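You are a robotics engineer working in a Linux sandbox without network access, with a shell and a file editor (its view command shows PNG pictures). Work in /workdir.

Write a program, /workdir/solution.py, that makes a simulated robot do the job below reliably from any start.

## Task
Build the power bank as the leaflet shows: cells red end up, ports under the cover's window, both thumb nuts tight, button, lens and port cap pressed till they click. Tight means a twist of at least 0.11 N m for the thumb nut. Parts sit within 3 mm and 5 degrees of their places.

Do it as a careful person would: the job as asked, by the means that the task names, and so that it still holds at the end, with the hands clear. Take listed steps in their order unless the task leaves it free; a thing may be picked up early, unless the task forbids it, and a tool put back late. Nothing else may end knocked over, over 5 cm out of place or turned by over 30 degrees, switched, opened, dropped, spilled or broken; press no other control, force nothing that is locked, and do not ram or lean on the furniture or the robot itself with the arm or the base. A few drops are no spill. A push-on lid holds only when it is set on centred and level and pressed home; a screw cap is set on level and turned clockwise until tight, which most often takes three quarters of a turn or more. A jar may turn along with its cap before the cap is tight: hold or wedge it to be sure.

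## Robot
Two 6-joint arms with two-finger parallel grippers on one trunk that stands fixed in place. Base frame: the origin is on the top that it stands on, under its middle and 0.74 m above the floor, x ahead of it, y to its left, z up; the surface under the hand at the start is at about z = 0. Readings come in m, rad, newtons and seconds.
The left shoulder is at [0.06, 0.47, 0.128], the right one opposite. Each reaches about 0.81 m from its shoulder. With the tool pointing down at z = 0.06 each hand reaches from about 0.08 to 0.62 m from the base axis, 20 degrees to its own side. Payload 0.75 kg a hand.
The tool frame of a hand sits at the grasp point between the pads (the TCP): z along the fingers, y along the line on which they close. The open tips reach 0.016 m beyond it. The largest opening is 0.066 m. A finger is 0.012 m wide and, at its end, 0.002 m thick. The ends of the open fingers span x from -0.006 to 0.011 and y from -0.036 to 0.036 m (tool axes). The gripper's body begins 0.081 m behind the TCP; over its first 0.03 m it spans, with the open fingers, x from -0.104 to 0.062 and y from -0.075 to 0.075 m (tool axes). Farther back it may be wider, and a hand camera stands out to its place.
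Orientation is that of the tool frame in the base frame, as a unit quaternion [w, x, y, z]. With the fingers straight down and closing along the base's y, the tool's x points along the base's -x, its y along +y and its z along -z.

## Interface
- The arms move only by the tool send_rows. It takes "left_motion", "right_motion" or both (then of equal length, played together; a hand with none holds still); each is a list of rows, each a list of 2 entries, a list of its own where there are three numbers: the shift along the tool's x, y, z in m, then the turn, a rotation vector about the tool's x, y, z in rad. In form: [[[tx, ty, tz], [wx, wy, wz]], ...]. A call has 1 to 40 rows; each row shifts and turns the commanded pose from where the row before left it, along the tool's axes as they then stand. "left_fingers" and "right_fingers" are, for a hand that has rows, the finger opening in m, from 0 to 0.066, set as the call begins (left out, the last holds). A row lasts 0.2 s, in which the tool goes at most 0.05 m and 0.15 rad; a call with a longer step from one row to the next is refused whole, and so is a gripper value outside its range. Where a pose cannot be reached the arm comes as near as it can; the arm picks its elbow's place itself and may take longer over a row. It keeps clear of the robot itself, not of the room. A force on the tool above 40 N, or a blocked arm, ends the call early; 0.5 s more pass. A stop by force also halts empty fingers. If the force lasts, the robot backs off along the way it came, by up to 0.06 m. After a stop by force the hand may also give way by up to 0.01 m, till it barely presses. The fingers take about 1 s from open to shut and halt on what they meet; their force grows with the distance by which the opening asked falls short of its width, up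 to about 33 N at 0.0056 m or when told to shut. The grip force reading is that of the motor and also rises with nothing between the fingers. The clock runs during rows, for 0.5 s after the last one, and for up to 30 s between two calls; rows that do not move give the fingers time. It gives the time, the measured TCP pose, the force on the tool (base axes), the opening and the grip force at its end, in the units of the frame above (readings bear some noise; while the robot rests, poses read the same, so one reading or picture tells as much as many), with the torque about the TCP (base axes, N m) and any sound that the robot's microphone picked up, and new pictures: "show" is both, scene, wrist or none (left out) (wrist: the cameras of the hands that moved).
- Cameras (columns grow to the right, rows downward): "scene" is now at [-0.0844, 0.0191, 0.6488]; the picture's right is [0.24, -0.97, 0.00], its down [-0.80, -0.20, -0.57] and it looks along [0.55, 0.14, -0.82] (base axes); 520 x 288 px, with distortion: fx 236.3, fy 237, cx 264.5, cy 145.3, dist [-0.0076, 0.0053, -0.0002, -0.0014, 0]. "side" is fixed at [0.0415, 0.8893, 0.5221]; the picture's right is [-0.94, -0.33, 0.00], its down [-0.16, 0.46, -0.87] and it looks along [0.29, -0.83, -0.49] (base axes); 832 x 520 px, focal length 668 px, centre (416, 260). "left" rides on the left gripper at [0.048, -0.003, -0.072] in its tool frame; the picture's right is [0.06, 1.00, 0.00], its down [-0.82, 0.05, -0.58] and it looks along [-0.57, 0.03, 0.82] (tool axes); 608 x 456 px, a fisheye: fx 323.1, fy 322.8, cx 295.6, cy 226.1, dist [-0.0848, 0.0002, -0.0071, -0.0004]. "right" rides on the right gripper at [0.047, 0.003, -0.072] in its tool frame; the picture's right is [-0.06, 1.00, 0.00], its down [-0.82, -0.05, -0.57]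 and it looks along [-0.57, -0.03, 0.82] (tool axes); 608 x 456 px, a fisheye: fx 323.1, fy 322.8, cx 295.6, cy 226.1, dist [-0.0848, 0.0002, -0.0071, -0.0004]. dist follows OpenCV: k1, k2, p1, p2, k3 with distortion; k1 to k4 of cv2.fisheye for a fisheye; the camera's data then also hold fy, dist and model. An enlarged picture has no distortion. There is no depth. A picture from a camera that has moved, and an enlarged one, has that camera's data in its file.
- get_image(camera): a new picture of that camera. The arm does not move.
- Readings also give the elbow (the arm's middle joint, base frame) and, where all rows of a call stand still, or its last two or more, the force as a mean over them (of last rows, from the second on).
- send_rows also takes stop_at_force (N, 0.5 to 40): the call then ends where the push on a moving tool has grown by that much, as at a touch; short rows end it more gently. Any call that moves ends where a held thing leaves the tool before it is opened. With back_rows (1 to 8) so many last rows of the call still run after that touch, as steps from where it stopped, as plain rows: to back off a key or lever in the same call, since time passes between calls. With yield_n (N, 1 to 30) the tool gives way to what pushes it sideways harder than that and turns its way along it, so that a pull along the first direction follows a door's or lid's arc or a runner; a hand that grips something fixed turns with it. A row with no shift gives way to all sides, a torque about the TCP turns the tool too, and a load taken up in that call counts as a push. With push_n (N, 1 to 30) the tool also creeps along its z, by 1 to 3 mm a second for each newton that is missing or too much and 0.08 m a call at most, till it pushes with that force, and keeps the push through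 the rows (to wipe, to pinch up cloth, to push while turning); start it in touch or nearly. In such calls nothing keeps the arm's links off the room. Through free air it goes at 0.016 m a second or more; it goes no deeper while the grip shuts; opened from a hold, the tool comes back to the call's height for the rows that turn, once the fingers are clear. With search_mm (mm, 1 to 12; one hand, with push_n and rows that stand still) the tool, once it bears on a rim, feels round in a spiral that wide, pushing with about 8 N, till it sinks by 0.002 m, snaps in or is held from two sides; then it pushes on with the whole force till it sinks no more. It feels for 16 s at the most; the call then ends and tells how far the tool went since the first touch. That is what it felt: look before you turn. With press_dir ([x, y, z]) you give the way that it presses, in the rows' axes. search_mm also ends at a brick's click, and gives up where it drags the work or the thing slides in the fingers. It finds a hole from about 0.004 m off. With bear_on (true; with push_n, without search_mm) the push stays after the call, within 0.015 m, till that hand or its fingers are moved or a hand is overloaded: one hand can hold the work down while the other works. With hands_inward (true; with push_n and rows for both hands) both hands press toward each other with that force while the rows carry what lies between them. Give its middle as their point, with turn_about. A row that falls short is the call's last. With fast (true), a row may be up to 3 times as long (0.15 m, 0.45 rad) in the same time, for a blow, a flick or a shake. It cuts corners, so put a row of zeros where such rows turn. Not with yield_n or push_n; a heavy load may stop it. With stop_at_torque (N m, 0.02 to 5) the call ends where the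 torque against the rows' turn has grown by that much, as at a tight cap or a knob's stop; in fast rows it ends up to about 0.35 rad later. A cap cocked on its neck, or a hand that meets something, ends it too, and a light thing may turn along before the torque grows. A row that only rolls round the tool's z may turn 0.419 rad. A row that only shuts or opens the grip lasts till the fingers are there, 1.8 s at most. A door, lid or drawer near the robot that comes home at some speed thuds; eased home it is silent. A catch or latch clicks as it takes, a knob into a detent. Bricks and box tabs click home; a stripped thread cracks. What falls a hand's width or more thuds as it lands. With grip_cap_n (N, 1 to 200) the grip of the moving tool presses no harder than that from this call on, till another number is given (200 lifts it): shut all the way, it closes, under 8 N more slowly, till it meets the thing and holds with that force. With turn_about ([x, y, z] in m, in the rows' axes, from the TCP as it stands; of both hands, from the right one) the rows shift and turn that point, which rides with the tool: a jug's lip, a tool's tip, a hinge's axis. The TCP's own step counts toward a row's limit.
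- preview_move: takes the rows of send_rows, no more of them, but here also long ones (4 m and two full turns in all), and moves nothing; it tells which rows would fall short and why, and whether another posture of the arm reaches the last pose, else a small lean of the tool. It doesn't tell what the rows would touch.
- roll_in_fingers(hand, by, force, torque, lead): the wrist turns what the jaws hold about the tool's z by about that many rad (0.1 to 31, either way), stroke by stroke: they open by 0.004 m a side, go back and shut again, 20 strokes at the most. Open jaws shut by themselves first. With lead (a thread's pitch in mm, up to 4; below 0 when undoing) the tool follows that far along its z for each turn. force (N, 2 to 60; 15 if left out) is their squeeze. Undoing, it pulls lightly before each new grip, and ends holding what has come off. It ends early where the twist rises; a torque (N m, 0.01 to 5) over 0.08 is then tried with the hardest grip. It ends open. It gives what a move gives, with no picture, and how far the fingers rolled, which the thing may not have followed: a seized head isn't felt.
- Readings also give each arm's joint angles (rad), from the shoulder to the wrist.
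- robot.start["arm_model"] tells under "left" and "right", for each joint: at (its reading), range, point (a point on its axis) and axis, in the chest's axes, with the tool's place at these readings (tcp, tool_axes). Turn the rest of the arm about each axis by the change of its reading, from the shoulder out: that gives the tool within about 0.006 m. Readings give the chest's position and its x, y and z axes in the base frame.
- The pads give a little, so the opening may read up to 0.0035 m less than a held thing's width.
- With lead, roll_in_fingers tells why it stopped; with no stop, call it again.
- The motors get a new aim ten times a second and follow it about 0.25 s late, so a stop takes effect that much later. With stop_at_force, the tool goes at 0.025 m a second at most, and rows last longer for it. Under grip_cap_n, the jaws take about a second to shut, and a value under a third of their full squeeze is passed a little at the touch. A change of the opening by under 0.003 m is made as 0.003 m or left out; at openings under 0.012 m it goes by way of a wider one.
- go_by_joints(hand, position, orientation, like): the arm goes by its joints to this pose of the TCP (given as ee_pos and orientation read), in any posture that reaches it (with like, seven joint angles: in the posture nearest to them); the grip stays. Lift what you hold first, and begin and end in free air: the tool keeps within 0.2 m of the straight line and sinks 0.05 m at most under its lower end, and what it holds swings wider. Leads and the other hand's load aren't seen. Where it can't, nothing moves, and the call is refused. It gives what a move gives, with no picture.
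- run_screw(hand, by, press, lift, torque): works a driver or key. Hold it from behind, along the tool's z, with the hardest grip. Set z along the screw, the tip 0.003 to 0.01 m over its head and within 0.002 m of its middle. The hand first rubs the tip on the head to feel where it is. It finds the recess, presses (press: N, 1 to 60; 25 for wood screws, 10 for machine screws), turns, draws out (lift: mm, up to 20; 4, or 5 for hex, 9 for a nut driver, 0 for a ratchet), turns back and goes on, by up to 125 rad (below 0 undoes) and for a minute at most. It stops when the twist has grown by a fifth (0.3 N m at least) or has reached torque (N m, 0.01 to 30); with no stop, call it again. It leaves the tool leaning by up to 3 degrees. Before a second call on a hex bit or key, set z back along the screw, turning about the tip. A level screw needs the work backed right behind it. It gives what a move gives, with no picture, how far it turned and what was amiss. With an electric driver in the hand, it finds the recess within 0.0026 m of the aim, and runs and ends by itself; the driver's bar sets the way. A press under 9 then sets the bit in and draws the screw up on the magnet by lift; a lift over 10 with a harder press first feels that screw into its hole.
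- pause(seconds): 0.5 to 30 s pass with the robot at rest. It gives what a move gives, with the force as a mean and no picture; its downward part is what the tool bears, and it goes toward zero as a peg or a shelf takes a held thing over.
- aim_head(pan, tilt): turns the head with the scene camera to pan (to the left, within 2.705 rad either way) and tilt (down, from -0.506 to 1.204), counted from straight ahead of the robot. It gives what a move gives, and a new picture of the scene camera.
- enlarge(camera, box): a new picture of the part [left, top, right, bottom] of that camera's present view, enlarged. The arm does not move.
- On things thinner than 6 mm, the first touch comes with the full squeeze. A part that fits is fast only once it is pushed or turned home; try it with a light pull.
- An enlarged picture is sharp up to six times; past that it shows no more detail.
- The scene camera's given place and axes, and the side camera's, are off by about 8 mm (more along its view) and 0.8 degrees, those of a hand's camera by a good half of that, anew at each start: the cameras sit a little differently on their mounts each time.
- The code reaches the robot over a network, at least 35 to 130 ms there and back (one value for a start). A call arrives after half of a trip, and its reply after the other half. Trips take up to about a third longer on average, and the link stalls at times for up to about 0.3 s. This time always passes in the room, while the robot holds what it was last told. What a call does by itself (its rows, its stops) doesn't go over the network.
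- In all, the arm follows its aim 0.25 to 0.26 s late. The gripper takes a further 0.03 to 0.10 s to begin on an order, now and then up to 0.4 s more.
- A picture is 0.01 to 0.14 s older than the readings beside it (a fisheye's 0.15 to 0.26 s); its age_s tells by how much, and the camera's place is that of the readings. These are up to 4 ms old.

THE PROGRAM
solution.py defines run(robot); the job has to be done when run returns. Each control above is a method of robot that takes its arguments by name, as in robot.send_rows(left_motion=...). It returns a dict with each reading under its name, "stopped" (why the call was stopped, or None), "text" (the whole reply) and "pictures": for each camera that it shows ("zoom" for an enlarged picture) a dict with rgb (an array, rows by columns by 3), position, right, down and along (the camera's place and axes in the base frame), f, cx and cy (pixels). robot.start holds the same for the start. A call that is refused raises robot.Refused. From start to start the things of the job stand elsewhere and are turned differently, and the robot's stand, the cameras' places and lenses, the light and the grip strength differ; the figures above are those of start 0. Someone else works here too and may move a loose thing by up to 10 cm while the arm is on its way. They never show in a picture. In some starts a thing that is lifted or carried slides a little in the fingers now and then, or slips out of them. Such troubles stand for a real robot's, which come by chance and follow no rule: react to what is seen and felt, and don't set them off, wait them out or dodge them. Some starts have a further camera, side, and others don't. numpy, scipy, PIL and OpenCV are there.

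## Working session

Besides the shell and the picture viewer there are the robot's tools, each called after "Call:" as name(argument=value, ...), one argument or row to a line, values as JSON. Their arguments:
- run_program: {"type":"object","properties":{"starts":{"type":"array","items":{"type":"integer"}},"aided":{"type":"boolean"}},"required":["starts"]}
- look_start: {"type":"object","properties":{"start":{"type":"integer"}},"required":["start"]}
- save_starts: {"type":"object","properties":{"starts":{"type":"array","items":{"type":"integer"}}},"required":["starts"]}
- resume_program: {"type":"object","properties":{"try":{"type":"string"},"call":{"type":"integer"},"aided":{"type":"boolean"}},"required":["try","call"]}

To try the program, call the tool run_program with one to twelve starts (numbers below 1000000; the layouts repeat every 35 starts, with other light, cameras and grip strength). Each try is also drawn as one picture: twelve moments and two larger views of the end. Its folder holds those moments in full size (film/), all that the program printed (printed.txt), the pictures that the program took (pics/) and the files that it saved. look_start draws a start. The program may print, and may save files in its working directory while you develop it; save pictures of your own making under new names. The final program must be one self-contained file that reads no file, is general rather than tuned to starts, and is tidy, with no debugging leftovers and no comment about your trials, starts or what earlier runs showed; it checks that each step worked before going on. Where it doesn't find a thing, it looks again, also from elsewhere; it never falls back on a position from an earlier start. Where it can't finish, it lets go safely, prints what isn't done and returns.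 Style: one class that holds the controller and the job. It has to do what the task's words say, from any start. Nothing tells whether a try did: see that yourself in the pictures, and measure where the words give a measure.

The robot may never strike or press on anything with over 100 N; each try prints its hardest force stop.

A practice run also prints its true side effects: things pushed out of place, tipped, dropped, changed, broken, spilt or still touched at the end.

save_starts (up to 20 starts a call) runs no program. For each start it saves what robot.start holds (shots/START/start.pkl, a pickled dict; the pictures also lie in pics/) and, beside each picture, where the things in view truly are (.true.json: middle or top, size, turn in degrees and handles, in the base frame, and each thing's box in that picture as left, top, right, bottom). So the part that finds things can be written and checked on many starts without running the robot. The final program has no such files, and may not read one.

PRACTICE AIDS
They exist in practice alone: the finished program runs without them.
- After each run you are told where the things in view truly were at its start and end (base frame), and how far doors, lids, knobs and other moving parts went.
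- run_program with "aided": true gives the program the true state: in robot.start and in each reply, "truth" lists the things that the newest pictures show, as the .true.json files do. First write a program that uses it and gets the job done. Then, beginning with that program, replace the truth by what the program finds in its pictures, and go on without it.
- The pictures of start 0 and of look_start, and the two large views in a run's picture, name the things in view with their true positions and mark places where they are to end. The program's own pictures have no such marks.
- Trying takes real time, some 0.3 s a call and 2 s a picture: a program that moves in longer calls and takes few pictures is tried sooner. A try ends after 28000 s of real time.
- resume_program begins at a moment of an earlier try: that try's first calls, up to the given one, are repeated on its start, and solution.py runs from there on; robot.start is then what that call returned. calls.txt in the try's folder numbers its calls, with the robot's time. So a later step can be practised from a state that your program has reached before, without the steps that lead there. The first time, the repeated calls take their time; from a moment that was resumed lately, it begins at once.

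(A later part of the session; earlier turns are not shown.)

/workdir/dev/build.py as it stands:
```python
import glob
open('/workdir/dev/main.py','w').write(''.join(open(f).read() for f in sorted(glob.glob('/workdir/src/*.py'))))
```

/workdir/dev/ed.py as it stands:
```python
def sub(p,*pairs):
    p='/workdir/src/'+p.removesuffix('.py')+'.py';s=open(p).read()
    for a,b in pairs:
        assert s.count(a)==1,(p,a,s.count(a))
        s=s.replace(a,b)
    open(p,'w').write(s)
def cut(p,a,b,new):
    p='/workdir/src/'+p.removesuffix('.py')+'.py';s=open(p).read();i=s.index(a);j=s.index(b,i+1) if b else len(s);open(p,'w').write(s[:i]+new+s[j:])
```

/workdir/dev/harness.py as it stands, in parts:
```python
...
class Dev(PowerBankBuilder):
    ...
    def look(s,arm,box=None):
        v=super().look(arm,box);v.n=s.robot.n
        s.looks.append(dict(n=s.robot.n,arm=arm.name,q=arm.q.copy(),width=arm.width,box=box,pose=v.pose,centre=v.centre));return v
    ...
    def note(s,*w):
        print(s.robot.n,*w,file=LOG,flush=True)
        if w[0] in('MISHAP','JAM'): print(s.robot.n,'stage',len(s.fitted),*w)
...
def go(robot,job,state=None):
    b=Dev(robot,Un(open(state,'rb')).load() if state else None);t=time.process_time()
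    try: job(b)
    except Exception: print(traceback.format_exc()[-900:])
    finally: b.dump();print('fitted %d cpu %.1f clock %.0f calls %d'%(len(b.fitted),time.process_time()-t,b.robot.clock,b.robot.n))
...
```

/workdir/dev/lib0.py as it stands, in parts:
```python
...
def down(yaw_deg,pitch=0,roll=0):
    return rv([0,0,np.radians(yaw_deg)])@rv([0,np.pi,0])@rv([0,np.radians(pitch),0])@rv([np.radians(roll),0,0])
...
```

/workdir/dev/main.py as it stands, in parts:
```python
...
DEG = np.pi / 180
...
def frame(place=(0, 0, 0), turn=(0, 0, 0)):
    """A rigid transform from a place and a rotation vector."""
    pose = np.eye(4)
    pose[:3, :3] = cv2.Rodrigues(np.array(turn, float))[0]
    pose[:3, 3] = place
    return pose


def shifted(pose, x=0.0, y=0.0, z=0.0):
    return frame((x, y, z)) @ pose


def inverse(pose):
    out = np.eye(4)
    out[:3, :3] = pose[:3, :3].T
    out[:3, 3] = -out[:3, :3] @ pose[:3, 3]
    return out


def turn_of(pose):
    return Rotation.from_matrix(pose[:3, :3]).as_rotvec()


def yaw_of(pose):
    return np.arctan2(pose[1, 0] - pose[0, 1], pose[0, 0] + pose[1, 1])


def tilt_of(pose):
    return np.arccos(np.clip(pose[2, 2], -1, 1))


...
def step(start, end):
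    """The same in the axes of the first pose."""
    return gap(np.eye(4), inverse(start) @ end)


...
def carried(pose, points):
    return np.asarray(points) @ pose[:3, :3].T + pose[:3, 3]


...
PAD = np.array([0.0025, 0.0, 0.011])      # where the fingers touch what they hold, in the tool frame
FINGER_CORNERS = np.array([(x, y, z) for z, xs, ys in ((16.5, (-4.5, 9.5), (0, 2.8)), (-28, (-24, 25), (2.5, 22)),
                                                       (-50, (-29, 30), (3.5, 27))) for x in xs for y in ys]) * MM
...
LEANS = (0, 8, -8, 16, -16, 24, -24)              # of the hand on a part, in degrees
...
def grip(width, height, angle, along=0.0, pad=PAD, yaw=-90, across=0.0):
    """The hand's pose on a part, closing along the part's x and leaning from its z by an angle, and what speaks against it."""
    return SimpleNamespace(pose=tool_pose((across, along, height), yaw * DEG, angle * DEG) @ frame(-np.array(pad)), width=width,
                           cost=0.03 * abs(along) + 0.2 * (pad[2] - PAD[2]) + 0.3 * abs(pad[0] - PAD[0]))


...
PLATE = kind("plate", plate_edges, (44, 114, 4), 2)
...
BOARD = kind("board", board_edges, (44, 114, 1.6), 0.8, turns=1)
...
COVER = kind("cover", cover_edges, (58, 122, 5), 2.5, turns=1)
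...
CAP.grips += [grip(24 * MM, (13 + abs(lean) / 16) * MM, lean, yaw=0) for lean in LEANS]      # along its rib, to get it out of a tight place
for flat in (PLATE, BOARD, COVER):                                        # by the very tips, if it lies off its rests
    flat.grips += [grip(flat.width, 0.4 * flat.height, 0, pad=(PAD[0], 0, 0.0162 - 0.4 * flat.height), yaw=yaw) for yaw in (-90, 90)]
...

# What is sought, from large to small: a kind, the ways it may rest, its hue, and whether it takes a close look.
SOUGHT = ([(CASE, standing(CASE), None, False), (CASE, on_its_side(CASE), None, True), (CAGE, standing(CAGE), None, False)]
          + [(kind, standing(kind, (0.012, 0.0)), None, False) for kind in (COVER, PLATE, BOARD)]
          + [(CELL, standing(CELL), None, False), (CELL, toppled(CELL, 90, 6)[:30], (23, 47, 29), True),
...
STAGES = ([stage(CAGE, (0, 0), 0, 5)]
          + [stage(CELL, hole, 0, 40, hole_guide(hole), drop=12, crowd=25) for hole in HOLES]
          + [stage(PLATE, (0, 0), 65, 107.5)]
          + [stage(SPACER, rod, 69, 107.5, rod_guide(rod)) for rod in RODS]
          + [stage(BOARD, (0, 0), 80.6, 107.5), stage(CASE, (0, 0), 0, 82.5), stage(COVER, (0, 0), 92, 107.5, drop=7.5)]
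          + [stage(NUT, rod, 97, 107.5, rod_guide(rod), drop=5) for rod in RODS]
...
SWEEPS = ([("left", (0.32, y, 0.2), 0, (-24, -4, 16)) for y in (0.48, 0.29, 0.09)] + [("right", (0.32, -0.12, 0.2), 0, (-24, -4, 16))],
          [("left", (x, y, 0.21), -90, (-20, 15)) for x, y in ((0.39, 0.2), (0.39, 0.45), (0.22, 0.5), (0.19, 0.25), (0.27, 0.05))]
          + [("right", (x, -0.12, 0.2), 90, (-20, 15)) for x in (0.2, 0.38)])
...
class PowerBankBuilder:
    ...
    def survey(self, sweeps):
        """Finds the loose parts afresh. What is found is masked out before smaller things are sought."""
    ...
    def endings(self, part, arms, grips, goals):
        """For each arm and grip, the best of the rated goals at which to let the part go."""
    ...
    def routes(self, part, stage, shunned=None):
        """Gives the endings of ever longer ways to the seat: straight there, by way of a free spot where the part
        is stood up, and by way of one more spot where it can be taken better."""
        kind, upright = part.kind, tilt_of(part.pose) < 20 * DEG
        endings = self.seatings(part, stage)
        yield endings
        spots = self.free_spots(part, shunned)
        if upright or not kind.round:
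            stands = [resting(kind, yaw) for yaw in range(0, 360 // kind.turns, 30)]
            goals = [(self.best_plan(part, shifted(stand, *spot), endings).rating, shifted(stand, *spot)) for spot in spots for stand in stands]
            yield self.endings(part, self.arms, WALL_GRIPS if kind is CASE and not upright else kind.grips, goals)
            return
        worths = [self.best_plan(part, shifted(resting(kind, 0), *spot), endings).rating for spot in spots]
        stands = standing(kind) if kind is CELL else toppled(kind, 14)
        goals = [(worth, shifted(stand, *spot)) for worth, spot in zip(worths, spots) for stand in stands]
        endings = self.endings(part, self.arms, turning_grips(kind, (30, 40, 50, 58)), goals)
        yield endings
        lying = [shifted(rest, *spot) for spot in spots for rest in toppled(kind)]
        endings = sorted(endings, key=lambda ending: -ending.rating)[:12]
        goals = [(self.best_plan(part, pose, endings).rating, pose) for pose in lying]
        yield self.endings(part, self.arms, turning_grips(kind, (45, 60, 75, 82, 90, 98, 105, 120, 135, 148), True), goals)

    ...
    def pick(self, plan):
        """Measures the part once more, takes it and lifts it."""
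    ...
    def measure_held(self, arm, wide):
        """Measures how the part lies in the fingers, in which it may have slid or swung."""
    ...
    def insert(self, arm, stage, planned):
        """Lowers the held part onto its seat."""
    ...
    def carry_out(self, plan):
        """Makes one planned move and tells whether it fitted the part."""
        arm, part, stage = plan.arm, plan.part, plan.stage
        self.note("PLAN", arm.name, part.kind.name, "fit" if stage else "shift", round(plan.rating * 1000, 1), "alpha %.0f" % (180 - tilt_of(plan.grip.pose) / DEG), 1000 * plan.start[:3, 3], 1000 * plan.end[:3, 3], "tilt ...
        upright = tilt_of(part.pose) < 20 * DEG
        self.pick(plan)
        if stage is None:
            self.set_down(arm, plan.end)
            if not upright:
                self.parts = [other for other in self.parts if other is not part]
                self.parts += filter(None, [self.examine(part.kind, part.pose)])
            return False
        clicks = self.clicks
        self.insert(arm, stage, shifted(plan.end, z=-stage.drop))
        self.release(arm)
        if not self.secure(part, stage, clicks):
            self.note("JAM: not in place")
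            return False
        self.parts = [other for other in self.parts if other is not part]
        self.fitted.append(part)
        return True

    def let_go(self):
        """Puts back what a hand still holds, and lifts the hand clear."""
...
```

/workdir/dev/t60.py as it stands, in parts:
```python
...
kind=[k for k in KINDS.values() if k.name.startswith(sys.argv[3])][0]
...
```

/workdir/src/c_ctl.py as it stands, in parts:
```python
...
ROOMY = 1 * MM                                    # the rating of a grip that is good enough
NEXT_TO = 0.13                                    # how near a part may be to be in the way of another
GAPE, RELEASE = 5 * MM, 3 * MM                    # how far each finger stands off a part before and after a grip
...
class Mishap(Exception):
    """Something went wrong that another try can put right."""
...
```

```bash
cd /workdir; cat src/a_geom.py | sed -n 1,200p
```

```text
"""Builds the power bank of the leaflet with two soft arms and their hand cameras.

All places are in the frame of the kit's mat (z up, the long sides along y). The
head camera finds the mat roughly; each hand camera then calibrates its own arm
against the mat. Every part is found by its colour and measured by fitting its
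edges, once where it lies and once more in the hand.
"""
from itertools import zip_longest
from types import SimpleNamespace

import cv2
import numpy as np
from scipy.spatial import KDTree
from scipy.spatial.transform import Rotation

MM = 0.001
DEG = np.pi / 180

# ---------------------------------------------------------------- frames


def frame(place=(0, 0, 0), turn=(0, 0, 0)):
    """A rigid transform from a place and a rotation vector."""
    pose = np.eye(4)
    pose[:3, :3] = cv2.Rodrigues(np.array(turn, float))[0]
    pose[:3, 3] = place
    return pose


def shifted(pose, x=0.0, y=0.0, z=0.0):
    return frame((x, y, z)) @ pose


def inverse(pose):
    out = np.eye(4)
    out[:3, :3] = pose[:3, :3].T
    out[:3, 3] = -out[:3, :3] @ pose[:3, 3]
    return out


def turn_of(pose):
    return Rotation.from_matrix(pose[:3, :3]).as_rotvec()


def yaw_of(pose):
    return np.arctan2(pose[1, 0] - pose[0, 1], pose[0, 0] + pose[1, 1])


def tilt_of(pose):
    return np.arccos(np.clip(pose[2, 2], -1, 1))


def gap(start, end):
    """The shift and the turn from one pose to another, in the axes they are given in."""
    return np.r_[end[:3, 3] - start[:3, 3], turn_of(end[:3, :3] @ start[:3, :3].T)]


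def step(start, end):
    """The same in the axes of the first pose."""
    return gap(np.eye(4), inverse(start) @ end)


def between(start, end, part):
    shift, turn = np.split(gap(start, end) * part, 2)
    pose = frame(turn=turn) @ start
    pose[:3, 3] = start[:3, 3] + shift
    return pose


def carried(pose, points):
    return np.asarray(points) @ pose[:3, :3].T + pose[:3, 3]


def slopes(function, values):
    """The pose that a function gives and its derivative by each of the values."""
    pose = function(values)
    columns = [gap(pose, function(values + 1e-6 * unit)) for unit in np.eye(len(values))]
    return pose, np.array(columns).T / 1e-6


def tool_pose(place, yaw, lean=0.0, tip=0.0):
    """Fingers down. At yaw 0 the camera is on the -x side; a lean lowers it."""
    return frame(place, (0, 0, yaw)) @ frame(turn=(0, np.pi - lean, 0)) @ frame(turn=(tip, 0, 0))


# ---------------------------------------------------------------- the arms

SHOULDER = np.array([0.06, 0.47, 0.1268])
UPPER_ARM = (0.05955, 0.0, 0.3)
FOREARM, HAND = 0.3, 0.1985
JOINT_LOW = np.array([-2.9, -1.7, 0.25, -2.8, 0.25, -2.95])
JOINT_HIGH = np.array([2.9, 1.15, 3.0, 2.8, 2.15, 2.95])
OPEN = 0.066
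PAD = np.array([0.0025, 0.0, 0.011])      # where the fingers touch what they hold, in the tool frame
FINGER_CORNERS = np.array([(x, y, z) for z, xs, ys in ((16.5, (-4.5, 9.5), (0, 2.8)), (-28, (-24, 25), (2.5, 22)),
                                                       (-50, (-29, 30), (3.5, 27))) for x in xs for y in ys]) * MM
HAND_CORNERS = np.array([(x, y, z) for xs, ys, z in (((0.03, 0.064), 0.02, -0.068), ((-0.104, 0.062), 0.075, -0.081))
                         for x in xs for y in (ys, -ys)])


def forward(side, q):
    pose = frame(SHOULDER * (1, side, 1), (0, 0, -side * q[0])) @ frame(turn=(0, q[1], 0))
    pose = pose @ frame(UPPER_ARM, (0, q[2], 0)) @ frame((0, 0, FOREARM), (0, 0, -side * q[3]))
    return pose @ frame(turn=(0, q[4], 0)) @ frame((0, 0, HAND), (0, 0, -side * q[5]))


def joints_for(side, pose):
    wrist = pose[:3, 3] - HAND * pose[:3, 2] - SHOULDER * (1, side, 1)
    upper, kink = np.linalg.norm(UPPER_ARM), np.arctan2(UPPER_ARM[0], UPPER_ARM[2])
    bend = np.arccos(np.clip((wrist @ wrist - upper ** 2 - FOREARM ** 2) / (2 * upper * FOREARM), -1, 1))
    heading = np.arctan2(wrist[1], wrist[0])
    shoulder = (np.arctan2(np.hypot(wrist[0], wrist[1]), wrist[2]) - kink
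                - np.arctan2(FOREARM * np.sin(bend), upper + FOREARM * np.cos(bend)))
    forearm = frame(turn=(0, 0, heading)) @ frame(turn=(0, shoulder + bend + kink, 0))
    rest = forearm[:3, :3].T @ pose[:3, :3]
    return np.array([-side * heading, shoulder, bend + kink, -side * np.arctan2(rest[1, 2], rest[0, 2]),
                     np.arccos(np.clip(rest[2, 2], -1, 1)), -side * np.arctan2(rest[2, 1], -rest[2, 0])])


def friction_lag(side, q, way):
    """How far each joint stays behind its aim after moving the given way (-1, 0 or 1)."""
    radius = np.linalg.norm((forward(side, q)[:3, 3] - SHOULDER * (1, side, 1))[:2])
    width = np.array([0.003, 0.003 + 0.038 * radius, 0.008, 0.0025, 0.004, 0.0035])
    return way * width - (0, 0.052 * radius, 0.007, 0, 0, 0)


def finger_points(opening):
    """The corners of the two fingers, in the tool frame."""
    corners = FINGER_CORNERS + (0, opening / 2, 0)
    return corners, corners * (1, -1, 1)


def foot_clearance(side, q, opening):
    """How much farther the hand is from its arm's foot than the robot demands."""
    points = carried(forward(side, q), [(0, 0, 0.03), (0, opening / 2, -0.049), (0, -opening / 2, -0.049), (-0.007, 0, -0.114)])
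    return (np.linalg.norm(points - (0.052, side * SHOULDER[1], 0.039), axis=1) - (0.126, 0.159, 0.159, 0.194)).min()


def hand_distance(points, narrowest, widest):
    """How far points in the tool frame are from the hand, as its fingers go between two openings."""
    x, y, back = points[:, 0], np.abs(points[:, 1]), 0.0165 - points[:, 2]
    fingers = np.max([-back, 0.92 * (np.abs(x - PAD[0]) - 0.007 - np.minimum(0.42 * back, 0.023)),
                      narrowest / 2 - y, 0.92 * (y - widest / 2 - 0.0028 - 0.43 * back)], axis=0)
    camera = np.max([0.0845 - back, np.abs(x - 0.047) - 0.017, y - 0.02], axis=0)
    body = np.max([0.0975 - back, np.abs(x + 0.021) - 0.083, y - 0.075], axis=0)
    return np.min([fingers, camera, body], axis=0)


# ---------------------------------------------------------------- cameras


def make_view(picture, pose, hidden=()):
    """A picture with its lens and pose. Hidden holds corner sets, in the camera's frame, of what blocks it."""
    model = picture.get("model")
    view = SimpleNamespace(
        pose=pose, any_step=0.0, model=model, dist=picture.get("dist"), rgb=np.asarray(picture["rgb"], np.uint8),
        focal=np.array([picture["f"], picture.get("fy", picture["f"])]),
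        centre=np.array([picture["cx"], picture["cy"]], float))
    view.smooth = cv2.GaussianBlur(view.rgb.astype(np.float32), (0, 0), 0.7)
    view.clear = np.zeros(view.rgb.shape[:2], np.uint8)
    view.clear[3:-3, 3:-3] = 1
    if model == "fisheye":
        rows, columns = np.indices(view.clear.shape)
        view.clear[np.hypot(columns - view.centre[0], rows - view.centre[1]) > 0.92 * view.focal[0]] = 0
    for corners in hidden:
        hide(view, corners)
    return view


def hide(view, corners):
    """Masks out what lies behind the hull of these points of the camera's frame."""
    corners = corners[corners[:, 2] > 0.01]
    if len(corners) > 2:
        order = cv2.convexHull((corners[:, :2] / corners[:, 2:]).astype(np.float32), returnPoints=False)[:, 0]
        border = np.linspace(corners[order], corners[np.roll(order, -1)], 8, endpoint=False, axis=1).reshape(-1, 3)
        cv2.fillPoly(view.clear, [np.clip(pixels(view, border, np.eye(4)), -9999, 9999).astype(np.int32)], 0)


def conceal(views, points):
    for view in views:
        hide(view, carried(inverse(view.pose), points))


def given_pose(picture):
    pose = frame(picture["position"])
    axes = np.array([picture["right"], picture["down"], picture["along"]]).T
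    pose[:3, :3] = Rotation.from_matrix(axes).as_matrix()
    return pose


def pixels(view, points, pose=None):
    """Where points appear in a view."""
    local = carried(inverse(view.pose if pose is None else pose), points)
    if view.model == "fisheye":
        off_axis = np.maximum(np.hypot(local[..., 0], local[..., 1]), 1e-9)
        angle = np.minimum(np.arctan2(off_axis, local[..., 2]), 1.3)
        flat = local[..., :2] * (angle * np.polyval([*view.dist[::-1], 1], angle ** 2) / off_axis)[..., None]
    else:
        flat = local[..., :2] / np.maximum(local[..., 2:], 1e-3)
        if view.model == "radial":
```

```bash
cd /workdir; python3 - <<'E'
import sys;sys.path.insert(0,'dev')
from ed import *
sub('b_kit',
('''# What is sought, from large to small''','''def leaning(kind, pose):
    """The lean of a flat part that lies with one edge on something, and grips on it with the fingers straight down."""
    lean = frame(turn=turn_of(frame(turn=(0, 0, -yaw_of(pose))) @ pose))
    low, high = np.percentile(carried(lean, kind.skin), (0, 100), axis=0)
    lean, grips = shifted(lean, *-(low + high)[:2] / 2, -low[2]), []
    for yaw in (-90, 90):
        grips.append(grip(high[0] - low[0], 0.0162 - PAD[2], 0, yaw=yaw))
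        grips[-1].pose = inverse(lean) @ grips[-1].pose
    return lean, grips


# What is sought, from large to small'''),
('for flat in (PLATE, BOARD, COVER):                                        # by','FLAT = (COVER, PLATE, BOARD)\nfor flat in FLAT:                                                         # by'),
('for kind in (COVER, PLATE, BOARD)]','for kind in FLAT]'))
sub('e_plan',
('''else kind.grips, goals)
            return
''','''else kind.grips, goals)
            if kind in FLAT and tilt_of(part.pose) > LEVEL:
                lean, grips = leaning(kind, part.pose)
                yield self.endings(part, self.arms, grips, [(worth, pose @ lean) for worth, pose in goals])
            return
'''))
sub('c_ctl',('NEXT_TO = ','LEVEL = 8 * DEG                                   # the tilt up to which a part stays as it is put down\nNEXT_TO = '))
sub('f_hand',('        upright = tilt_of(part.pose) < 20 * DEG\n        self.pick(plan)','        level = tilt_of(part.pose) < LEVEL\n        self.pick(plan)'),('            if not upright:\n                self.parts','            if not level:\n                self.parts'))
E
python3 dev/build.py; cd dev;  python3 t60.py 048_start10 dplat plate | tail -5; python3 t60.py 048_start0 dcove cover | tail -5; grep -n "^606\|^215\|^=" ../runs/048_start0/log.txt ../runs/048_start10/log.txt | cut -c1-120
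```

```text
[ -22.09    1.     23.76 -179.96    1.     -6.97  134.62  -17.33  -17.33    0.91    0.55    1.5     0.42    1.25    2.35]
  level [np.float64(-10.6)]
  level [np.float64(-11.4)]
  level [np.float64(-2.3)]
left plate -2.27904070083958 [0.28 0.01 0.02] [0.31 0.55 0.01] 1.5234906673431396
[-20.91   1.    29.84   1.69   1.    -6.81  -5.68  -2.54  -0.99   0.68   0.9    0.9    0.54   1.3    2.22]
  level [np.float64(-18.2)]
  level [np.float64(-20.3)]
  level [-1000.0]
there is no room for the fingers
../runs/048_start0/log.txt:9:== 0: call 161 clock 233 cpu 19
../runs/048_start0/log.txt:25:== dthum: call 240 clock 357 cpu 43
../runs/048_start0/log.txt:74:== dport: call 363 clock 544 cpu 69
../runs/048_start0/log.txt:104:== dcage: call 456 clock 674 cpu 81
../runs/048_start0/log.txt:134:== dboar: call 531 clock 764 cpu 92
../runs/048_start0/log.txt:161:606 survey case 413 405 54 y-0 t0; cage 457 180 28 y149 t0; cover 441 17 19 y2 t17; plate
../runs/048_start0/log.txt:162:== dcove: call 606 clock 861 cpu 101
../runs/048_start0/log.txt:163:606   level [np.float64(-18.2)]
../runs/048_start0/log.txt:164:606   level [np.float64(-20.3)]
../runs/048_start0/log.txt:165:606 mishap there is no room for the fingers
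../runs/048_start0/log.txt:184:== dplat: call 765 clock 1084 cpu 129
../runs/048_start0/log.txt:216:== dbutt: call 868 clock 1234 cpu 147
../runs/048_start10/log.txt:9:== 0: call 163 clock 241 cpu 17
../runs/048_start10/log.txt:20:215 survey case 413 405 54 y-0 t0; cage 425 263 28 y128 t0; cover 418 10 22 y0 t0; plate 
../runs/048_start10/log.txt:21:== dplat: call 215 clock 300 cpu 25
../runs/048_start10/log.txt:22:215   level [np.float64(-10.6)]
../runs/048_start10/log.txt:23:215   level [np.float64(-11.4)]
../runs/048_start10/log.txt:24:215 mishap there is no room for the fingers
../runs/048_start10/log.txt:40:== dboar: call 351 clock 471 cpu 49
../runs/048_start10/log.txt:71:== dbutt: call 435 clock 587 cpu 59
../runs/048_start10/log.txt:140:== dport: call 580 clock 835 cpu 106
../runs/048_start10/log.txt:163:606    nudge [ 0.   43.53  0.    0.    0.    0.  ] [-1.71 49.83  0.56 -4.27 -3.33 -3.43]
../runs/048_start10/log.txt:164:606 at grip [-1.49  1.62  2.57 -1.9  -1.44  0.73]
../runs/048_start10/log.txt:259:== dlens: call 777 clock 1123 cpu 149
../runs/048_start10/log.txt:287:== dcove: call 851 clock 1212 cpu 158
../runs/048_start10/log.txt:322:== dthum: call 948 clock 1364 cpu 181
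```

```bash
cd /workdir; python3 - <<'E'
import sys;sys.path.insert(0,'dev')
from ed import *
cut('b_kit','def leaning(kind, pose):','# What is sought','''def aslant(kind, pose):
    """The slant of a flat part that lies with one edge on something, and grips on it whose fingers both reach the floor."""
    slant = frame(turn=turn_of(frame(turn=(0, 0, -yaw_of(pose))) @ pose))
    low, high = np.percentile(carried(slant, kind.skin), (0, 100), axis=0)
    slant = shifted(slant, *-(low + high)[:2] / 2, -low[2])
    grips = [grip(high[0] - low[0], 0, lean, yaw=yaw) for lean in LEANS for yaw in (-90, 90)]
    for each in grips:
        each.pose = inverse(slant) @ shifted(each.pose, z=-carried(each.pose, FINGER_CORNERS)[:, 2].min())
    return slant, grips


''')
sub('e_plan',('lean, grips = leaning(kind, part.pose)','slant, grips = aslant(kind, part.pose)'),('pose @ lean)','pose @ slant)'))
E
python3 dev/build.py; cd dev;  python3 t60.py 048_start10 dplat plate | tail -4; python3 t60.py 048_start0 dcove cover | tail -4; cat wrap.py
```

```text
  level [np.float64(-10.6)]
  level [np.float64(-11.4)]
  level [np.float64(-1.7)]
right plate -1.7264630056922563 [0.28 0.01 0.02] [0.13 0.05 0.01] 2.104030132293701
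  level [np.float64(-18.2)]
  level [np.float64(-20.3)]
  level [np.float64(-1.7)]
left cover -1.661059594470729 [0.44 0.02 0.02] [0.13 0.05 0.01] 1.62363600730896
import sys; sys.path.insert(0,'/workdir/dev')
from harness import *
def job(b): b.build()
def run(robot): go(robot,job)
```

```bash
cd /workdir; cat > solution.py <<'E'
import sys; sys.path.insert(0,'/workdir/dev')
from harness import *
def job(b):
    kind=COVER if b.robot.n==606 else PLATE
    stage=next(s for s in STAGES if s.kind is kind);mishaps=0
    for _ in range(6):
        try:
            if not any(p.kind is kind for p in b.parts): raise Mishap('it is not to be seen')
            plan=b.plan(stage)
            if plan.stage is None: b.carry_out(plan)
            else:
                b.note('PLAN fit',kind.name,round(plan.rating*1000,1));b.pick(plan);arm=plan.arm
                ok=b.measure_held(arm,b.look(arm));print(ok,(1000*step(inverse(plan.grip.pose),arm.held)).round());break
        except Mishap as m:
            b.note('mishap',m);print('[%d %s]'%(b.robot.n,m));mishaps+=1;b.let_go()
            if mishaps==2: break
            b.survey(SWEEPS[:mishaps+1])
def run(robot): go(robot,job,'/workdir/runs/048_start0/ck_dcove.pkl' if robot.start['clock']>500 else '/workdir/runs/048_start10/ck_dplat.pkl')
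E
```

```text
(no output)
```

Call:
resume_program(
  try="048_start10",
  call=215,
)

```text
start 10: the program ran to its end; ended at 364 s after 41 calls; force stops 0; side effects: bank plate is still touched; picture: runs/049_start10/film.png
truly, at the start (base frame, m): cell cage middle [0.425, 0.313, 0.028], turned 38.0 degrees; cell middle [0.21, 0.522, 0.041], turned 124.0 degrees; cell middle [0.248, 0.44, 0.041], turned -90.0 degrees; cell middle [0.248, 0.39, 0.041], turned -90.0 degrees; cell middle [0.248, 0.34, 0.041], turned -90.0 degrees; cell middle [0.275, 0.488, 0.041], turned 136.0 degrees; cell middle [0.3, 0.44, 0.041], turned -90.0 degrees; cell middle [0.3, 0.39, 0.041], turned -90.0 degrees; cell middle [0.3, 0.34, 0.041], turned -90.0 degrees; contact plate middle [0.251, 0.06, 0.022], turned -90.0 degrees; spacer middle [0.33, -0.1, 0.006], turned -122.0 degrees; spacer middle [0.305, -0.053, 0.014], turned -59.0 degrees; charger board middle [0.331, 0.06, 0.026], turned -90.0 degrees; orange case middle [0.413, 0.455, 0.054], turned -90.0 degrees; top cover middle [0.418, 0.06, 0.026], turned -90.0 degrees; thumb nut middle [0.224, -0.103, 0.009], turned -2.0 degrees
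truly, at the end (base frame, m): cell cage middle [0.425, 0.313, 0.028], turned 38.0 degrees; cell middle [0.21, 0.522, 0.041], turned 124.0 degrees; cell middle [0.248, 0.44, 0.041], turned -90.0 degrees; cell middle [0.248, 0.39, 0.041], turned -90.0 degrees; cell middle [0.248, 0.34, 0.041], turned -90.0 degrees; cell middle [0.275, 0.488, 0.041], turned 136.0 degrees; cell middle [0.3, 0.44, 0.041], turned -90.0 degrees; cell middle [0.3, 0.39, 0.041], turned -90.0 degrees; cell middle [0.3, 0.34, 0.041], turned -90.0 degrees; contact plate middle [0.13, 0.101, 0.029], turned -90.0 degrees; spacer middle [0.33, -0.1, 0.006], turned -122.0 degrees; spacer middle [0.305, -0.053, 0.014], turned -59.0 degrees; charger board middle [0.331, 0.06, 0.026], turned -90.0 degrees; orange case middle [0.413, 0.455, 0.054], turned -90.0 degrees; top cover middle [0.418, 0.06, 0.026], turned -90.0 degrees; thumb nut middle [0.224, -0.103, 0.009], turned -2.0 degrees
True [ 0.  0. -0.  1.  1. -2.]
fitted 0 cpu 5.5 clock 364 calls 256
```

Call:
resume_program(
  try="048_start0",
  call=606,
)

```text
start 0: the program ran to its end; ended at 944 s after 49 calls; force stops 0; side effects: bank top is still touched; picture: runs/050_start0/film.png
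truly, at the start (base frame, m): cell cage middle [0.456, 0.183, 0.028], turned -122.0 degrees; cell middle [0.264, 0.478, 0.041], turned 172.0 degrees; cell middle [0.248, 0.39, 0.041], turned -90.0 degrees; cell middle [0.248, 0.34, 0.041], turned -90.0 degrees; cell middle [0.248, 0.29, 0.041], turned -90.0 degrees; cell middle [0.3, 0.44, 0.041], turned -90.0 degrees; cell middle [0.3, 0.39, 0.041], turned -90.0 degrees; cell middle [0.3, 0.34, 0.041], turned -90.0 degrees; cell middle [0.3, 0.29, 0.041], turned -90.0 degrees; contact plate middle [0.251, 0.01, 0.022], turned -90.0 degrees; spacer middle [0.325, -0.149, 0.006], turned -97.0 degrees; spacer middle [0.215, -0.084, 0.014], turned 175.0 degrees; charger board middle [0.331, 0.01, 0.026], turned -90.0 degrees; orange case middle [0.413, 0.405, 0.054], turned -90.0 degrees; top cover middle [0.418, 0.01, 0.026], turned -90.0 degrees; thumb nut middle [0.241, -0.15, 0.009], turned -64.0 degrees
truly, at the end (base frame, m): cell cage middle [0.458, 0.18, 0.028], turned -121.0 degrees; cell middle [0.264, 0.478, 0.041], turned 172.0 degrees; cell middle [0.248, 0.39, 0.041], turned -90.0 degrees; cell middle [0.248, 0.34, 0.041], turned -90.0 degrees; cell middle [0.248, 0.29, 0.041], turned -90.0 degrees; cell middle [0.3, 0.44, 0.041], turned -90.0 degrees; cell middle [0.3, 0.39, 0.041], turned -90.0 degrees; cell middle [0.3, 0.34, 0.041], turned -90.0 degrees; cell middle [0.3, 0.29, 0.041], turned -90.0 degrees; contact plate middle [0.251, 0.01, 0.022], turned -90.0 degrees; spacer middle [0.325, -0.149, 0.006], turned -97.0 degrees; spacer middle [0.215, -0.084, 0.014], turned 175.0 degrees; charger board middle [0.338, 0.008, 0.026], turned -94.0 degrees; orange case middle [0.413, 0.405, 0.054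], turned -90.0 degrees; top cover middle [0.127, 0.048, 0.031], turned -91.0 degrees; thumb nut middle [0.241, -0.15, 0.009], turned -64.0 degrees
True [ 0.  1.  0. -4. -4.  3.]
fitted 0 cpu 4.4 clock 944 calls 655
```

```bash
cd /workdir; python3 dev/build.py; cp dev/wrap.py solution.py; cat solution.py; grep -n "aslant\|NEXT_TO\|LEVEL" src/*.py | cut -c1-170
```

```text
import sys; sys.path.insert(0,'/workdir/dev')
from harness import *
def job(b): b.build()
def run(robot): go(robot,job)
src/b_kit.py:197:def aslant(kind, pose):
src/c_ctl.py:34:LEVEL = 8 * DEG                                   # the tilt up to which a part stays as it is put down
src/c_ctl.py:35:NEXT_TO = 0.13                                    # how near a part may be to be in the way of another
src/e_plan.py:55:            places = places[np.linalg.norm((places - middle_of(shunned.kind, shunned.pose))[:, :2], axis=1) > NEXT_TO + 0.005]
src/e_plan.py:86:            if kind in FLAT and tilt_of(part.pose) > LEVEL:
src/e_plan.py:87:                slant, grips = aslant(kind, part.pose)
src/e_plan.py:129:        near = [other for other in self.parts if other is not part and same_place(other, part.kind, part.pose, NEXT_TO)]
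src/f_hand.py:312:        level = tilt_of(part.pose) < LEVEL
```

Call:
run_program(
  starts=[97,98,99,72,73,74,75,76],
)

```text
start 97: the program ran to its end; ended at 1612 s after 1028 calls; force stops 1, the hardest at 40 N; side effects: none; picture: runs/051_start97/film.png
truly, at the start (base frame, m): cell cage middle [0.439, 0.255, 0.028], turned -125.0 degrees; cell middle [0.237, 0.47, 0.041], turned -93.0 degrees; cell middle [0.248, 0.39, 0.041], turned -90.0 degrees; cell middle [0.248, 0.34, 0.041], turned -90.0 degrees; cell middle [0.248, 0.29, 0.041], turned -90.0 degrees; cell middle [0.3, 0.44, 0.041], turned -90.0 degrees; cell middle [0.3, 0.39, 0.041], turned -90.0 degrees; cell middle [0.3, 0.34, 0.041], turned -90.0 degrees; cell middle [0.3, 0.261, 0.041], turned -60.0 degrees; contact plate middle [0.251, 0.01, 0.022], turned -90.0 degrees; spacer middle [0.297, -0.138, 0.014], turned -17.0 degrees; spacer middle [0.213, -0.075, 0.014], turned -179.0 degrees; charger board middle [0.331, 0.01, 0.026], turned -90.0 degrees; orange case middle [0.396, 0.395, 0.054], turned 15.0 degrees; top cover middle [0.418, 0.01, 0.026], turned -90.0 degrees; thumb nut middle [0.337, -0.105, 0.015], turned 61.0 degrees
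truly, at the end (base frame, m): cell cage middle [0.308, 0.169, 0.036], turned -90.0 degrees; cell middle [0.318, 0.138, 0.048], turned 141.0 degrees; cell middle [0.318, 0.159, 0.048], turned -159.0 degrees; cell middle [0.318, 0.18, 0.048], turned -145.0 degrees; cell middle [0.318, 0.201, 0.048], turned -112.0 degrees; cell middle [0.297, 0.138, 0.048], turned -95.0 degrees; cell middle [0.297, 0.159, 0.048], turned -123.0 degrees; cell middle [0.297, 0.18, 0.048], turned -85.0 degrees; cell middle [0.297, 0.201, 0.048], turned 33.0 degrees; contact plate middle [0.308, 0.169, 0.083], turned -90.0 degrees; spacer middle [0.307, 0.118, 0.091], turned -22.0 degrees; spacer middle [0.308, 0.221, 0.091], turned 24.0 degrees; charger board middle [0.308, 0.169, 0.103], turned -90.0 degrees; orange case middle [0.307, 0.17, 0.062], turned -90.0 degrees; top cover middle [0.307, 0.17, 0.113], turned -90.0 degrees; thumb nut middle [0.307, 0.117, 0.119], turned -16.0 degrees
The power bank is built.
fitted 20 cpu 67.5 clock 1612 calls 1028

start 98: the program ran to its end; ended at 1801 s after 1123 calls; force stops 0; side effects: none; picture: runs/051_start98/film.png
truly, at the start (base frame, m): cell cage middle [0.446, 0.289, 0.028], turned -151.0 degrees; cell middle [0.272, 0.519, 0.009], turned 0.0 degrees; cell middle [0.248, 0.39, 0.041], turned -90.0 degrees; cell middle [0.248, 0.34, 0.041], turned -90.0 degrees; cell middle [0.248, 0.29, 0.041], turned -90.0 degrees; cell middle [0.3, 0.44, 0.041], turned -90.0 degrees; cell middle [0.321, 0.395, 0.041], turned -140.0 degrees; cell middle [0.3, 0.34, 0.041], turned -90.0 degrees; cell middle [0.339, 0.277, 0.041], turned -34.0 degrees; contact plate middle [0.251, 0.01, 0.022], turned -90.0 degrees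; spacer middle [0.254, -0.105, 0.014], turned 82.0 degrees; spacer middle [0.262, -0.132, 0.014], turned 56.0 degrees; charger board middle [0.331, 0.01, 0.026], turned -90.0 degrees; orange case middle [0.413, 0.405, 0.054], turned -90.0 degrees; top cover middle [0.418, 0.01, 0.026], turned -90.0 degrees; thumb nut middle [0.319, -0.079, 0.015], turned 73.0 degrees
truly, at the end (base frame, m): cell cage middle [0.308, 0.17, 0.036], turned -91.0 degrees; cell middle [0.298, 0.201, 0.048], turned 174.0 degrees; cell middle [0.319, 0.18, 0.048], turned -153.0 degrees; cell middle [0.318, 0.201, 0.048], turned 56.0 degrees; cell middle [0.318, 0.138, 0.048], turned -170.0 degrees; cell middle [0.297, 0.138, 0.048], turned -97.0 degrees; cell middle [0.297, 0.159, 0.048], turned -169.0 degrees; cell middle [0.318, 0.159, 0.048], turned -147.0 degrees; cell middle [0.298, 0.18, 0.048], turned -18.0 degrees; contact plate middle [0.308, 0.17, 0.083], turned -91.0 degrees; spacer middle [0.309, 0.222, 0.091], turned -146.0 degrees; spacer middle [0.307, 0.118, 0.091], turned 52.0 degrees; charger board middle [0.308, 0.169, 0.103], turned -91.0 degrees; orange case middle [0.308, 0.17, 0.062], turned -91.0 degrees; top cover middle [0.308, 0.17, 0.113], turned -91.0 degrees; thumb nut middle [0.308, 0.222, 0.119], turned -52.0 degrees
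184 stage 0 MISHAP it slipped out of the fingers
323 stage 3 MISHAP it slipped out of the fingers
The power bank is built.
fitted 20 cpu 76.5 clock 1801 calls 1123

start 99: the program ran to its end; ended at 1867 s after 1098 calls; force stops 0; side effects: none; picture: runs/051_start99/film.png
truly, at the start (base frame, m): cell cage middle [0.448, 0.276, 0.028], turned 137.0 degrees; cell middle [0.237, 0.459, 0.041], turned 169.0 degrees; cell middle [0.248, 0.39, 0.041], turned -90.0 degrees; cell middle [0.248, 0.34, 0.041], turned -90.0 degrees; cell middle [0.248, 0.29, 0.041], turned -90.0 degrees; cell middle [0.3, 0.44, 0.041], turned -90.0 degrees; cell middle [0.3, 0.39, 0.041], turned -90.0 degrees; cell middle [0.3, 0.34, 0.041], turned -90.0 degrees; cell middle [0.336, 0.297, 0.041], turned 28.0 degrees; contact plate middle [0.251, 0.01, 0.022], turned -90.0 degrees; spacer middle [0.208, -0.15, 0.006], turned -158.0 degrees; spacer middle [0.199, -0.08, 0.006], turned 17.0 degrees; charger board middle [0.331, 0.01, 0.026], turned -90.0 degrees; orange case middle [0.413, 0.405, 0.054], turned -90.0 degrees; top cover middle [0.418, 0.01, 0.026], turned -90.0 degrees; thumb nut middle [0.288, -0.113, 0.015], turned 73.0 degrees
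truly, at the end (base frame, m): cell cage middle [0.309, 0.169, 0.036], turned -91.0 degrees; cell middle [0.319, 0.18, 0.048], turned 78.0 degrees; cell middle [0.298, 0.138, 0.048], turned -102.0 degrees; cell middle [0.298, 0.159, 0.048], turned -102.0 degrees; cell middle [0.32, 0.201, 0.048], turned -101.0 degrees; cell middle [0.319, 0.138, 0.048], turned 163.0 degrees; cell middle [0.298, 0.18, 0.048], turned -6.0 degrees; cell middle [0.319, 0.159, 0.048], turned -150.0 degrees; cell middle [0.299, 0.201, 0.048], turned 124.0 degrees; contact plate middle [0.309, 0.169, 0.083], turned -91.0 degrees; spacer middle [0.308, 0.117, 0.091], turned -161.0 degrees; spacer middle [0.309, 0.221, 0.091], turned -22.0 degrees; charger board middle [0.309, 0.17, 0.103], turned -91.0 degrees; orange case middle [0.308, 0.169, 0.062], turned -91.0 degrees; top cover middle [0.308, 0.169, 0.113], turned -91.0 degrees; thumb nut middle [0.309, 0.221, 0.119], turned -4.0 degrees
509 stage 11 JAM
522 stage 11 JAM
536 stage 11 JAM
550 stage 11 JAM
879 stage 17 MISHAP it slipped out of the fingers
The power bank is built.
fitted 20 cpu 123.1 clock 1867 calls 1098

start 72: the program ran to its end; ended at 1535 s after 979 calls; force stops 0; side effects: none; picture: runs/051_start72/film.png
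truly, at the start (base frame, m): cell cage middle [0.404, 0.213, 0.028], turned 177.0 degrees; cell middle [0.248, 0.44, 0.041], turned -90.0 degrees; cell middle [0.248, 0.39, 0.041], turned -90.0 degrees; cell middle [0.248, 0.34, 0.041], turned -90.0 degrees; cell middle [0.248, 0.29, 0.041], turned -90.0 degrees; cell middle [0.3, 0.44, 0.041], turned -90.0 degrees; cell middle [0.3, 0.39, 0.041], turned -90.0 degrees; cell middle [0.3, 0.34, 0.041], turned -90.0 degrees; cell middle [0.342, 0.291, 0.041], turned 179.0 degrees; contact plate middle [0.251, 0.01, 0.022], turned -90.0 degrees; spacer middle [0.29, -0.136, 0.014], turned 154.0 degrees; spacer middle [0.212, -0.114, 0.014], turned 161.0 degrees; charger board middle [0.331, 0.01, 0.026], turned -90.0 degrees; orange case middle [0.451, 0.405, 0.054], turned 107.0 degrees; top cover middle [0.418, 0.01, 0.026], turned -90.0 degrees; thumb nut middle [0.209, -0.076, 0.015], turned -87.0 degrees
truly, at the end (base frame, m): cell cage middle [0.308, 0.169, 0.036], turned 90.0 degrees; cell middle [0.318, 0.137, 0.048], turned 161.0 degrees; cell middle [0.296, 0.138, 0.048], turned -88.0 degrees; cell middle [0.297, 0.159, 0.048], turned -102.0 degrees; cell middle [0.298, 0.181, 0.048], turned 11.0 degrees; cell middle [0.319, 0.201, 0.048], turned -146.0 degrees; cell middle [0.319, 0.18, 0.048], turned -170.0 degrees; cell middle [0.318, 0.158, 0.048], turned -146.0 degrees; cell middle [0.297, 0.201, 0.048], turned -86.0 degrees; contact plate middle [0.308, 0.169, 0.083], turned -90.0 degrees; spacer middle [0.308, 0.117, 0.091], turned 168.0 degrees; spacer middle [0.308, 0.221, 0.091], turned -32.0 degrees; charger board middle [0.308, 0.169, 0.103], turned -90.0 degrees; orange case middle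 [0.308, 0.17, 0.062], turned 90.0 degrees; top cover middle [0.307, 0.17, 0.113], turned -90.0 degrees; thumb nut middle [0.308, 0.221, 0.119], turned -69.0 degrees
362 stage 6 JAM
751 stage 16 JAM
The power bank is built.
fitted 20 cpu 62.8 clock 1535 calls 979

start 73: the program ran to its end; ended at 1800 s after 1096 calls; force stops 0; side effects: none; picture: runs/051_start73/film.png
truly, at the start (base frame, m): cell cage middle [0.418, 0.32, 0.028], turned -90.0 degrees; cell middle [0.248, 0.49, 0.041], turned -90.0 degrees; cell middle [0.248, 0.44, 0.041], turned -90.0 degrees; cell middle [0.248, 0.39, 0.041], turned -90.0 degrees; cell middle [0.248, 0.34, 0.041], turned -90.0 degrees; cell middle [0.3, 0.49, 0.041], turned -90.0 degrees; cell middle [0.3, 0.44, 0.041], turned -90.0 degrees; cell middle [0.3, 0.39, 0.041], turned -90.0 degrees; cell middle [0.297, 0.304, 0.041], turned 79.0 degrees; contact plate middle [0.251, 0.06, 0.022], turned -90.0 degrees; spacer middle [0.337, -0.098, 0.006], turned -16.0 degrees; spacer middle [0.329, -0.053, 0.014], turned -91.0 degrees; charger board middle [0.331, 0.06, 0.026], turned -90.0 degrees; orange case middle [0.413, 0.455, 0.054], turned -90.0 degrees; top cover middle [0.418, 0.06, 0.026], turned -90.0 degrees; thumb nut middle [0.264, -0.077, 0.015], turned 41.0 degrees
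truly, at the end (base frame, m): cell cage middle [0.309, 0.219, 0.036], turned 90.0 degrees; cell middle [0.319, 0.23, 0.048], turned 176.0 degrees; cell middle [0.298, 0.188, 0.048], turned -106.0 degrees; cell middle [0.319, 0.209, 0.048], turned -164.0 degrees; cell middle [0.319, 0.251, 0.048], turned -111.0 degrees; cell middle [0.298, 0.209, 0.048], turned -146.0 degrees; cell middle [0.298, 0.23, 0.048], turned -107.0 degrees; cell middle [0.319, 0.188, 0.048], turned 169.0 degrees; cell middle [0.298, 0.251, 0.048], turned -176.0 degrees; contact plate middle [0.309, 0.22, 0.083], turned -90.0 degrees; spacer middle [0.308, 0.167, 0.091], turned -61.0 degrees; spacer middle [0.309, 0.271, 0.091], turned 105.0 degrees; charger board middle [0.308, 0.219, 0.103], turned -90.0 degrees; orange case middle [0.309, 0.219, 0.062], turned -90.0 degrees; top cover middle [0.309, 0.22, 0.113], turned -90.0 degrees; thumb nut middle [0.309, 0.271, 0.119], turned 16.0 degrees
166 stage 0 MISHAP it is no longer where it was seen
414 stage 6 JAM
The power bank is built.
fitted 20 cpu 101.4 clock 1800 calls 1096

start 74: the program ran to its end; ended at 1631 s after 1023 calls; force stops 0; side effects: none; picture: runs/051_start74/film.png
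truly, at the start (base frame, m): cell cage middle [0.418, 0.27, 0.028], turned -90.0 degrees; cell middle [0.248, 0.44, 0.041], turned -90.0 degrees; cell middle [0.248, 0.39, 0.041], turned -90.0 degrees; cell middle [0.214, 0.327, 0.041], turned 3.0 degrees; cell middle [0.224, 0.279, 0.041], turned -63.0 degrees; cell middle [0.3, 0.44, 0.041], turned -90.0 degrees; cell middle [0.3, 0.39, 0.041], turned -90.0 degrees; cell middle [0.3, 0.34, 0.041], turned -90.0 degrees; cell middle [0.289, 0.271, 0.041], turned 90.0 degrees; contact plate middle [0.251, 0.01, 0.022], turned -90.0 degrees; spacer middle [0.337, -0.085, 0.014], turned 3.0 degrees; spacer middle [0.226, -0.148, 0.006], turned -120.0 degrees; charger board middle [0.331, 0.01, 0.026], turned -90.0 degrees; orange case middle [0.413, 0.405, 0.054], turned -90.0 degrees; top cover middle [0.418, 0.01, 0.026], turned -90.0 degrees; thumb nut middle [0.297, -0.135, 0.015], turned -8.0 degrees
truly, at the end (base frame, m): cell cage middle [0.308, 0.17, 0.036], turned -91.0 degrees; cell middle [0.297, 0.159, 0.048], turned -125.0 degrees; cell middle [0.319, 0.201, 0.048], turned -139.0 degrees; cell middle [0.297, 0.138, 0.048], turned 10.0 degrees; cell middle [0.298, 0.201, 0.048], turned 53.0 degrees; cell middle [0.319, 0.18, 0.048], turned -169.0 degrees; cell middle [0.318, 0.138, 0.048], turned 167.0 degrees; cell middle [0.319, 0.159, 0.048], turned -147.0 degrees; cell middle [0.297, 0.181, 0.048], turned 100.0 degrees; contact plate middle [0.308, 0.169, 0.083], turned -91.0 degrees; spacer middle [0.309, 0.221, 0.091], turned -162.0 degrees; spacer middle [0.307, 0.118, 0.091], turned -163.0 degrees; charger board middle [0.307, 0.169, 0.103], turned -91.0 degrees; orange case middle [0.308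, 0.17, 0.062], turned -91.0 degrees; top cover middle [0.307, 0.169, 0.113], turned -91.0 degrees; thumb nut middle [0.307, 0.117, 0.119], turned 29.0 degrees
302 stage 4 JAM
433 stage 8 JAM
The power bank is built.
fitted 20 cpu 58.3 clock 1631 calls 1023

start 75: the program ran to its end; ended at 1644 s after 1009 calls; force stops 0; side effects: none; picture: runs/051_start75/film.png
truly, at the start (base frame, m): cell cage middle [0.418, 0.27, 0.028], turned -90.0 degrees; cell middle [0.215, 0.432, 0.041], turned 95.0 degrees; cell middle [0.248, 0.39, 0.041], turned -90.0 degrees; cell middle [0.248, 0.34, 0.041], turned -90.0 degrees; cell middle [0.285, 0.263, 0.041], turned -109.0 degrees; cell middle [0.3, 0.44, 0.041], turned -90.0 degrees; cell middle [0.3, 0.39, 0.041], turned -90.0 degrees; cell middle [0.3, 0.34, 0.041], turned -90.0 degrees; cell middle [0.329, 0.26, 0.041], turned 176.0 degrees; contact plate middle [0.251, 0.01, 0.022], turned -90.0 degrees; spacer middle [0.225, -0.074, 0.014], turned -112.0 degrees; spacer middle [0.209, -0.115, 0.014], turned 72.0 degrees; charger board middle [0.331, 0.01, 0.026], turned -90.0 degrees; orange case middle [0.413, 0.405, 0.054], turned -90.0 degrees; top cover middle [0.418, 0.01, 0.026], turned -90.0 degrees; thumb nut middle [0.305, -0.127, 0.015], turned 5.0 degrees
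truly, at the end (base frame, m): cell cage middle [0.308, 0.169, 0.036], turned -91.0 degrees; cell middle [0.297, 0.18, 0.048], turned 54.0 degrees; cell middle [0.297, 0.138, 0.048], turned -87.0 degrees; cell middle [0.298, 0.159, 0.048], turned -100.0 degrees; cell middle [0.32, 0.201, 0.048], turned -130.0 degrees; cell middle [0.319, 0.18, 0.048], turned -175.0 degrees; cell middle [0.318, 0.138, 0.048], turned 167.0 degrees; cell middle [0.318, 0.158, 0.048], turned -145.0 degrees; cell middle [0.298, 0.201, 0.048], turned -66.0 degrees; contact plate middle [0.308, 0.17, 0.083], turned -90.0 degrees; spacer middle [0.309, 0.221, 0.091], turned -23.0 degrees; spacer middle [0.308, 0.117, 0.091], turned 70.0 degrees; charger board middle [0.308, 0.169, 0.103], turned -91.0 degrees; orange case middle [0.308, 0.17, 0.062], turned -91.0 degrees; top cover middle [0.308, 0.169, 0.113], turned -91.0 degrees; thumb nut middle [0.309, 0.221, 0.119], turned -73.0 degrees
335 stage 5 JAM
The power bank is built.
fitted 20 cpu 55.5 clock 1644 calls 1009

start 76: the program ran to its end; ended at 1611 s after 1025 calls; force stops 0; side effects: none; picture: runs/051_start76/film.png
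truly, at the start (base frame, m): cell cage middle [0.418, 0.27, 0.028], turned -90.0 degrees; cell middle [0.239, 0.469, 0.041], turned -2.0 degrees; cell middle [0.248, 0.39, 0.041], turned -90.0 degrees; cell middle [0.248, 0.34, 0.041], turned -90.0 degrees; cell middle [0.278, 0.305, 0.041], turned -134.0 degrees; cell middle [0.337, 0.469, 0.041], turned 103.0 degrees; cell middle [0.3, 0.39, 0.041], turned -90.0 degrees; cell middle [0.3, 0.34, 0.041], turned -90.0 degrees; cell middle [0.328, 0.28, 0.041], turned 5.0 degrees; contact plate middle [0.251, 0.01, 0.022], turned -90.0 degrees; spacer middle [0.232, -0.115, 0.014], turned -130.0 degrees; spacer middle [0.327, -0.103, 0.014], turned 163.0 degrees; charger board middle [0.331, 0.01, 0.026], turned -90.0 degrees; orange case middle [0.413, 0.405, 0.054], turned -90.0 degrees; top cover middle [0.418, 0.01, 0.026], turned -90.0 degrees; thumb nut middle [0.293, -0.136, 0.015], turned -106.0 degrees
truly, at the end (base frame, m): cell cage middle [0.306, 0.171, 0.036], turned -90.0 degrees; cell middle [0.296, 0.203, 0.049], turned 118.0 degrees; cell middle [0.317, 0.139, 0.049], turned 168.0 degrees; cell middle [0.317, 0.161, 0.049], turned -146.0 degrees; cell middle [0.296, 0.182, 0.049], turned -38.0 degrees; cell middle [0.317, 0.203, 0.049], turned 38.0 degrees; cell middle [0.317, 0.182, 0.049], turned -169.0 degrees; cell middle [0.295, 0.161, 0.049], turned -99.0 degrees; cell middle [0.296, 0.139, 0.049], turned 7.0 degrees; contact plate middle [0.307, 0.172, 0.083], turned -90.0 degrees; spacer middle [0.307, 0.223, 0.091], turned 24.0 degrees; spacer middle [0.307, 0.119, 0.091], turned 148.0 degrees; charger board middle [0.307, 0.171, 0.103], turned -90.0 degrees; orange case middle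 [0.307, 0.171, 0.062], turned -90.0 degrees; top cover middle [0.307, 0.172, 0.113], turned -90.0 degrees; thumb nut middle [0.307, 0.223, 0.119], turned -62.0 degrees
669 stage 15 JAM
The power bank is built.
fitted 20 cpu 60.5 clock 1612 calls 1025
```

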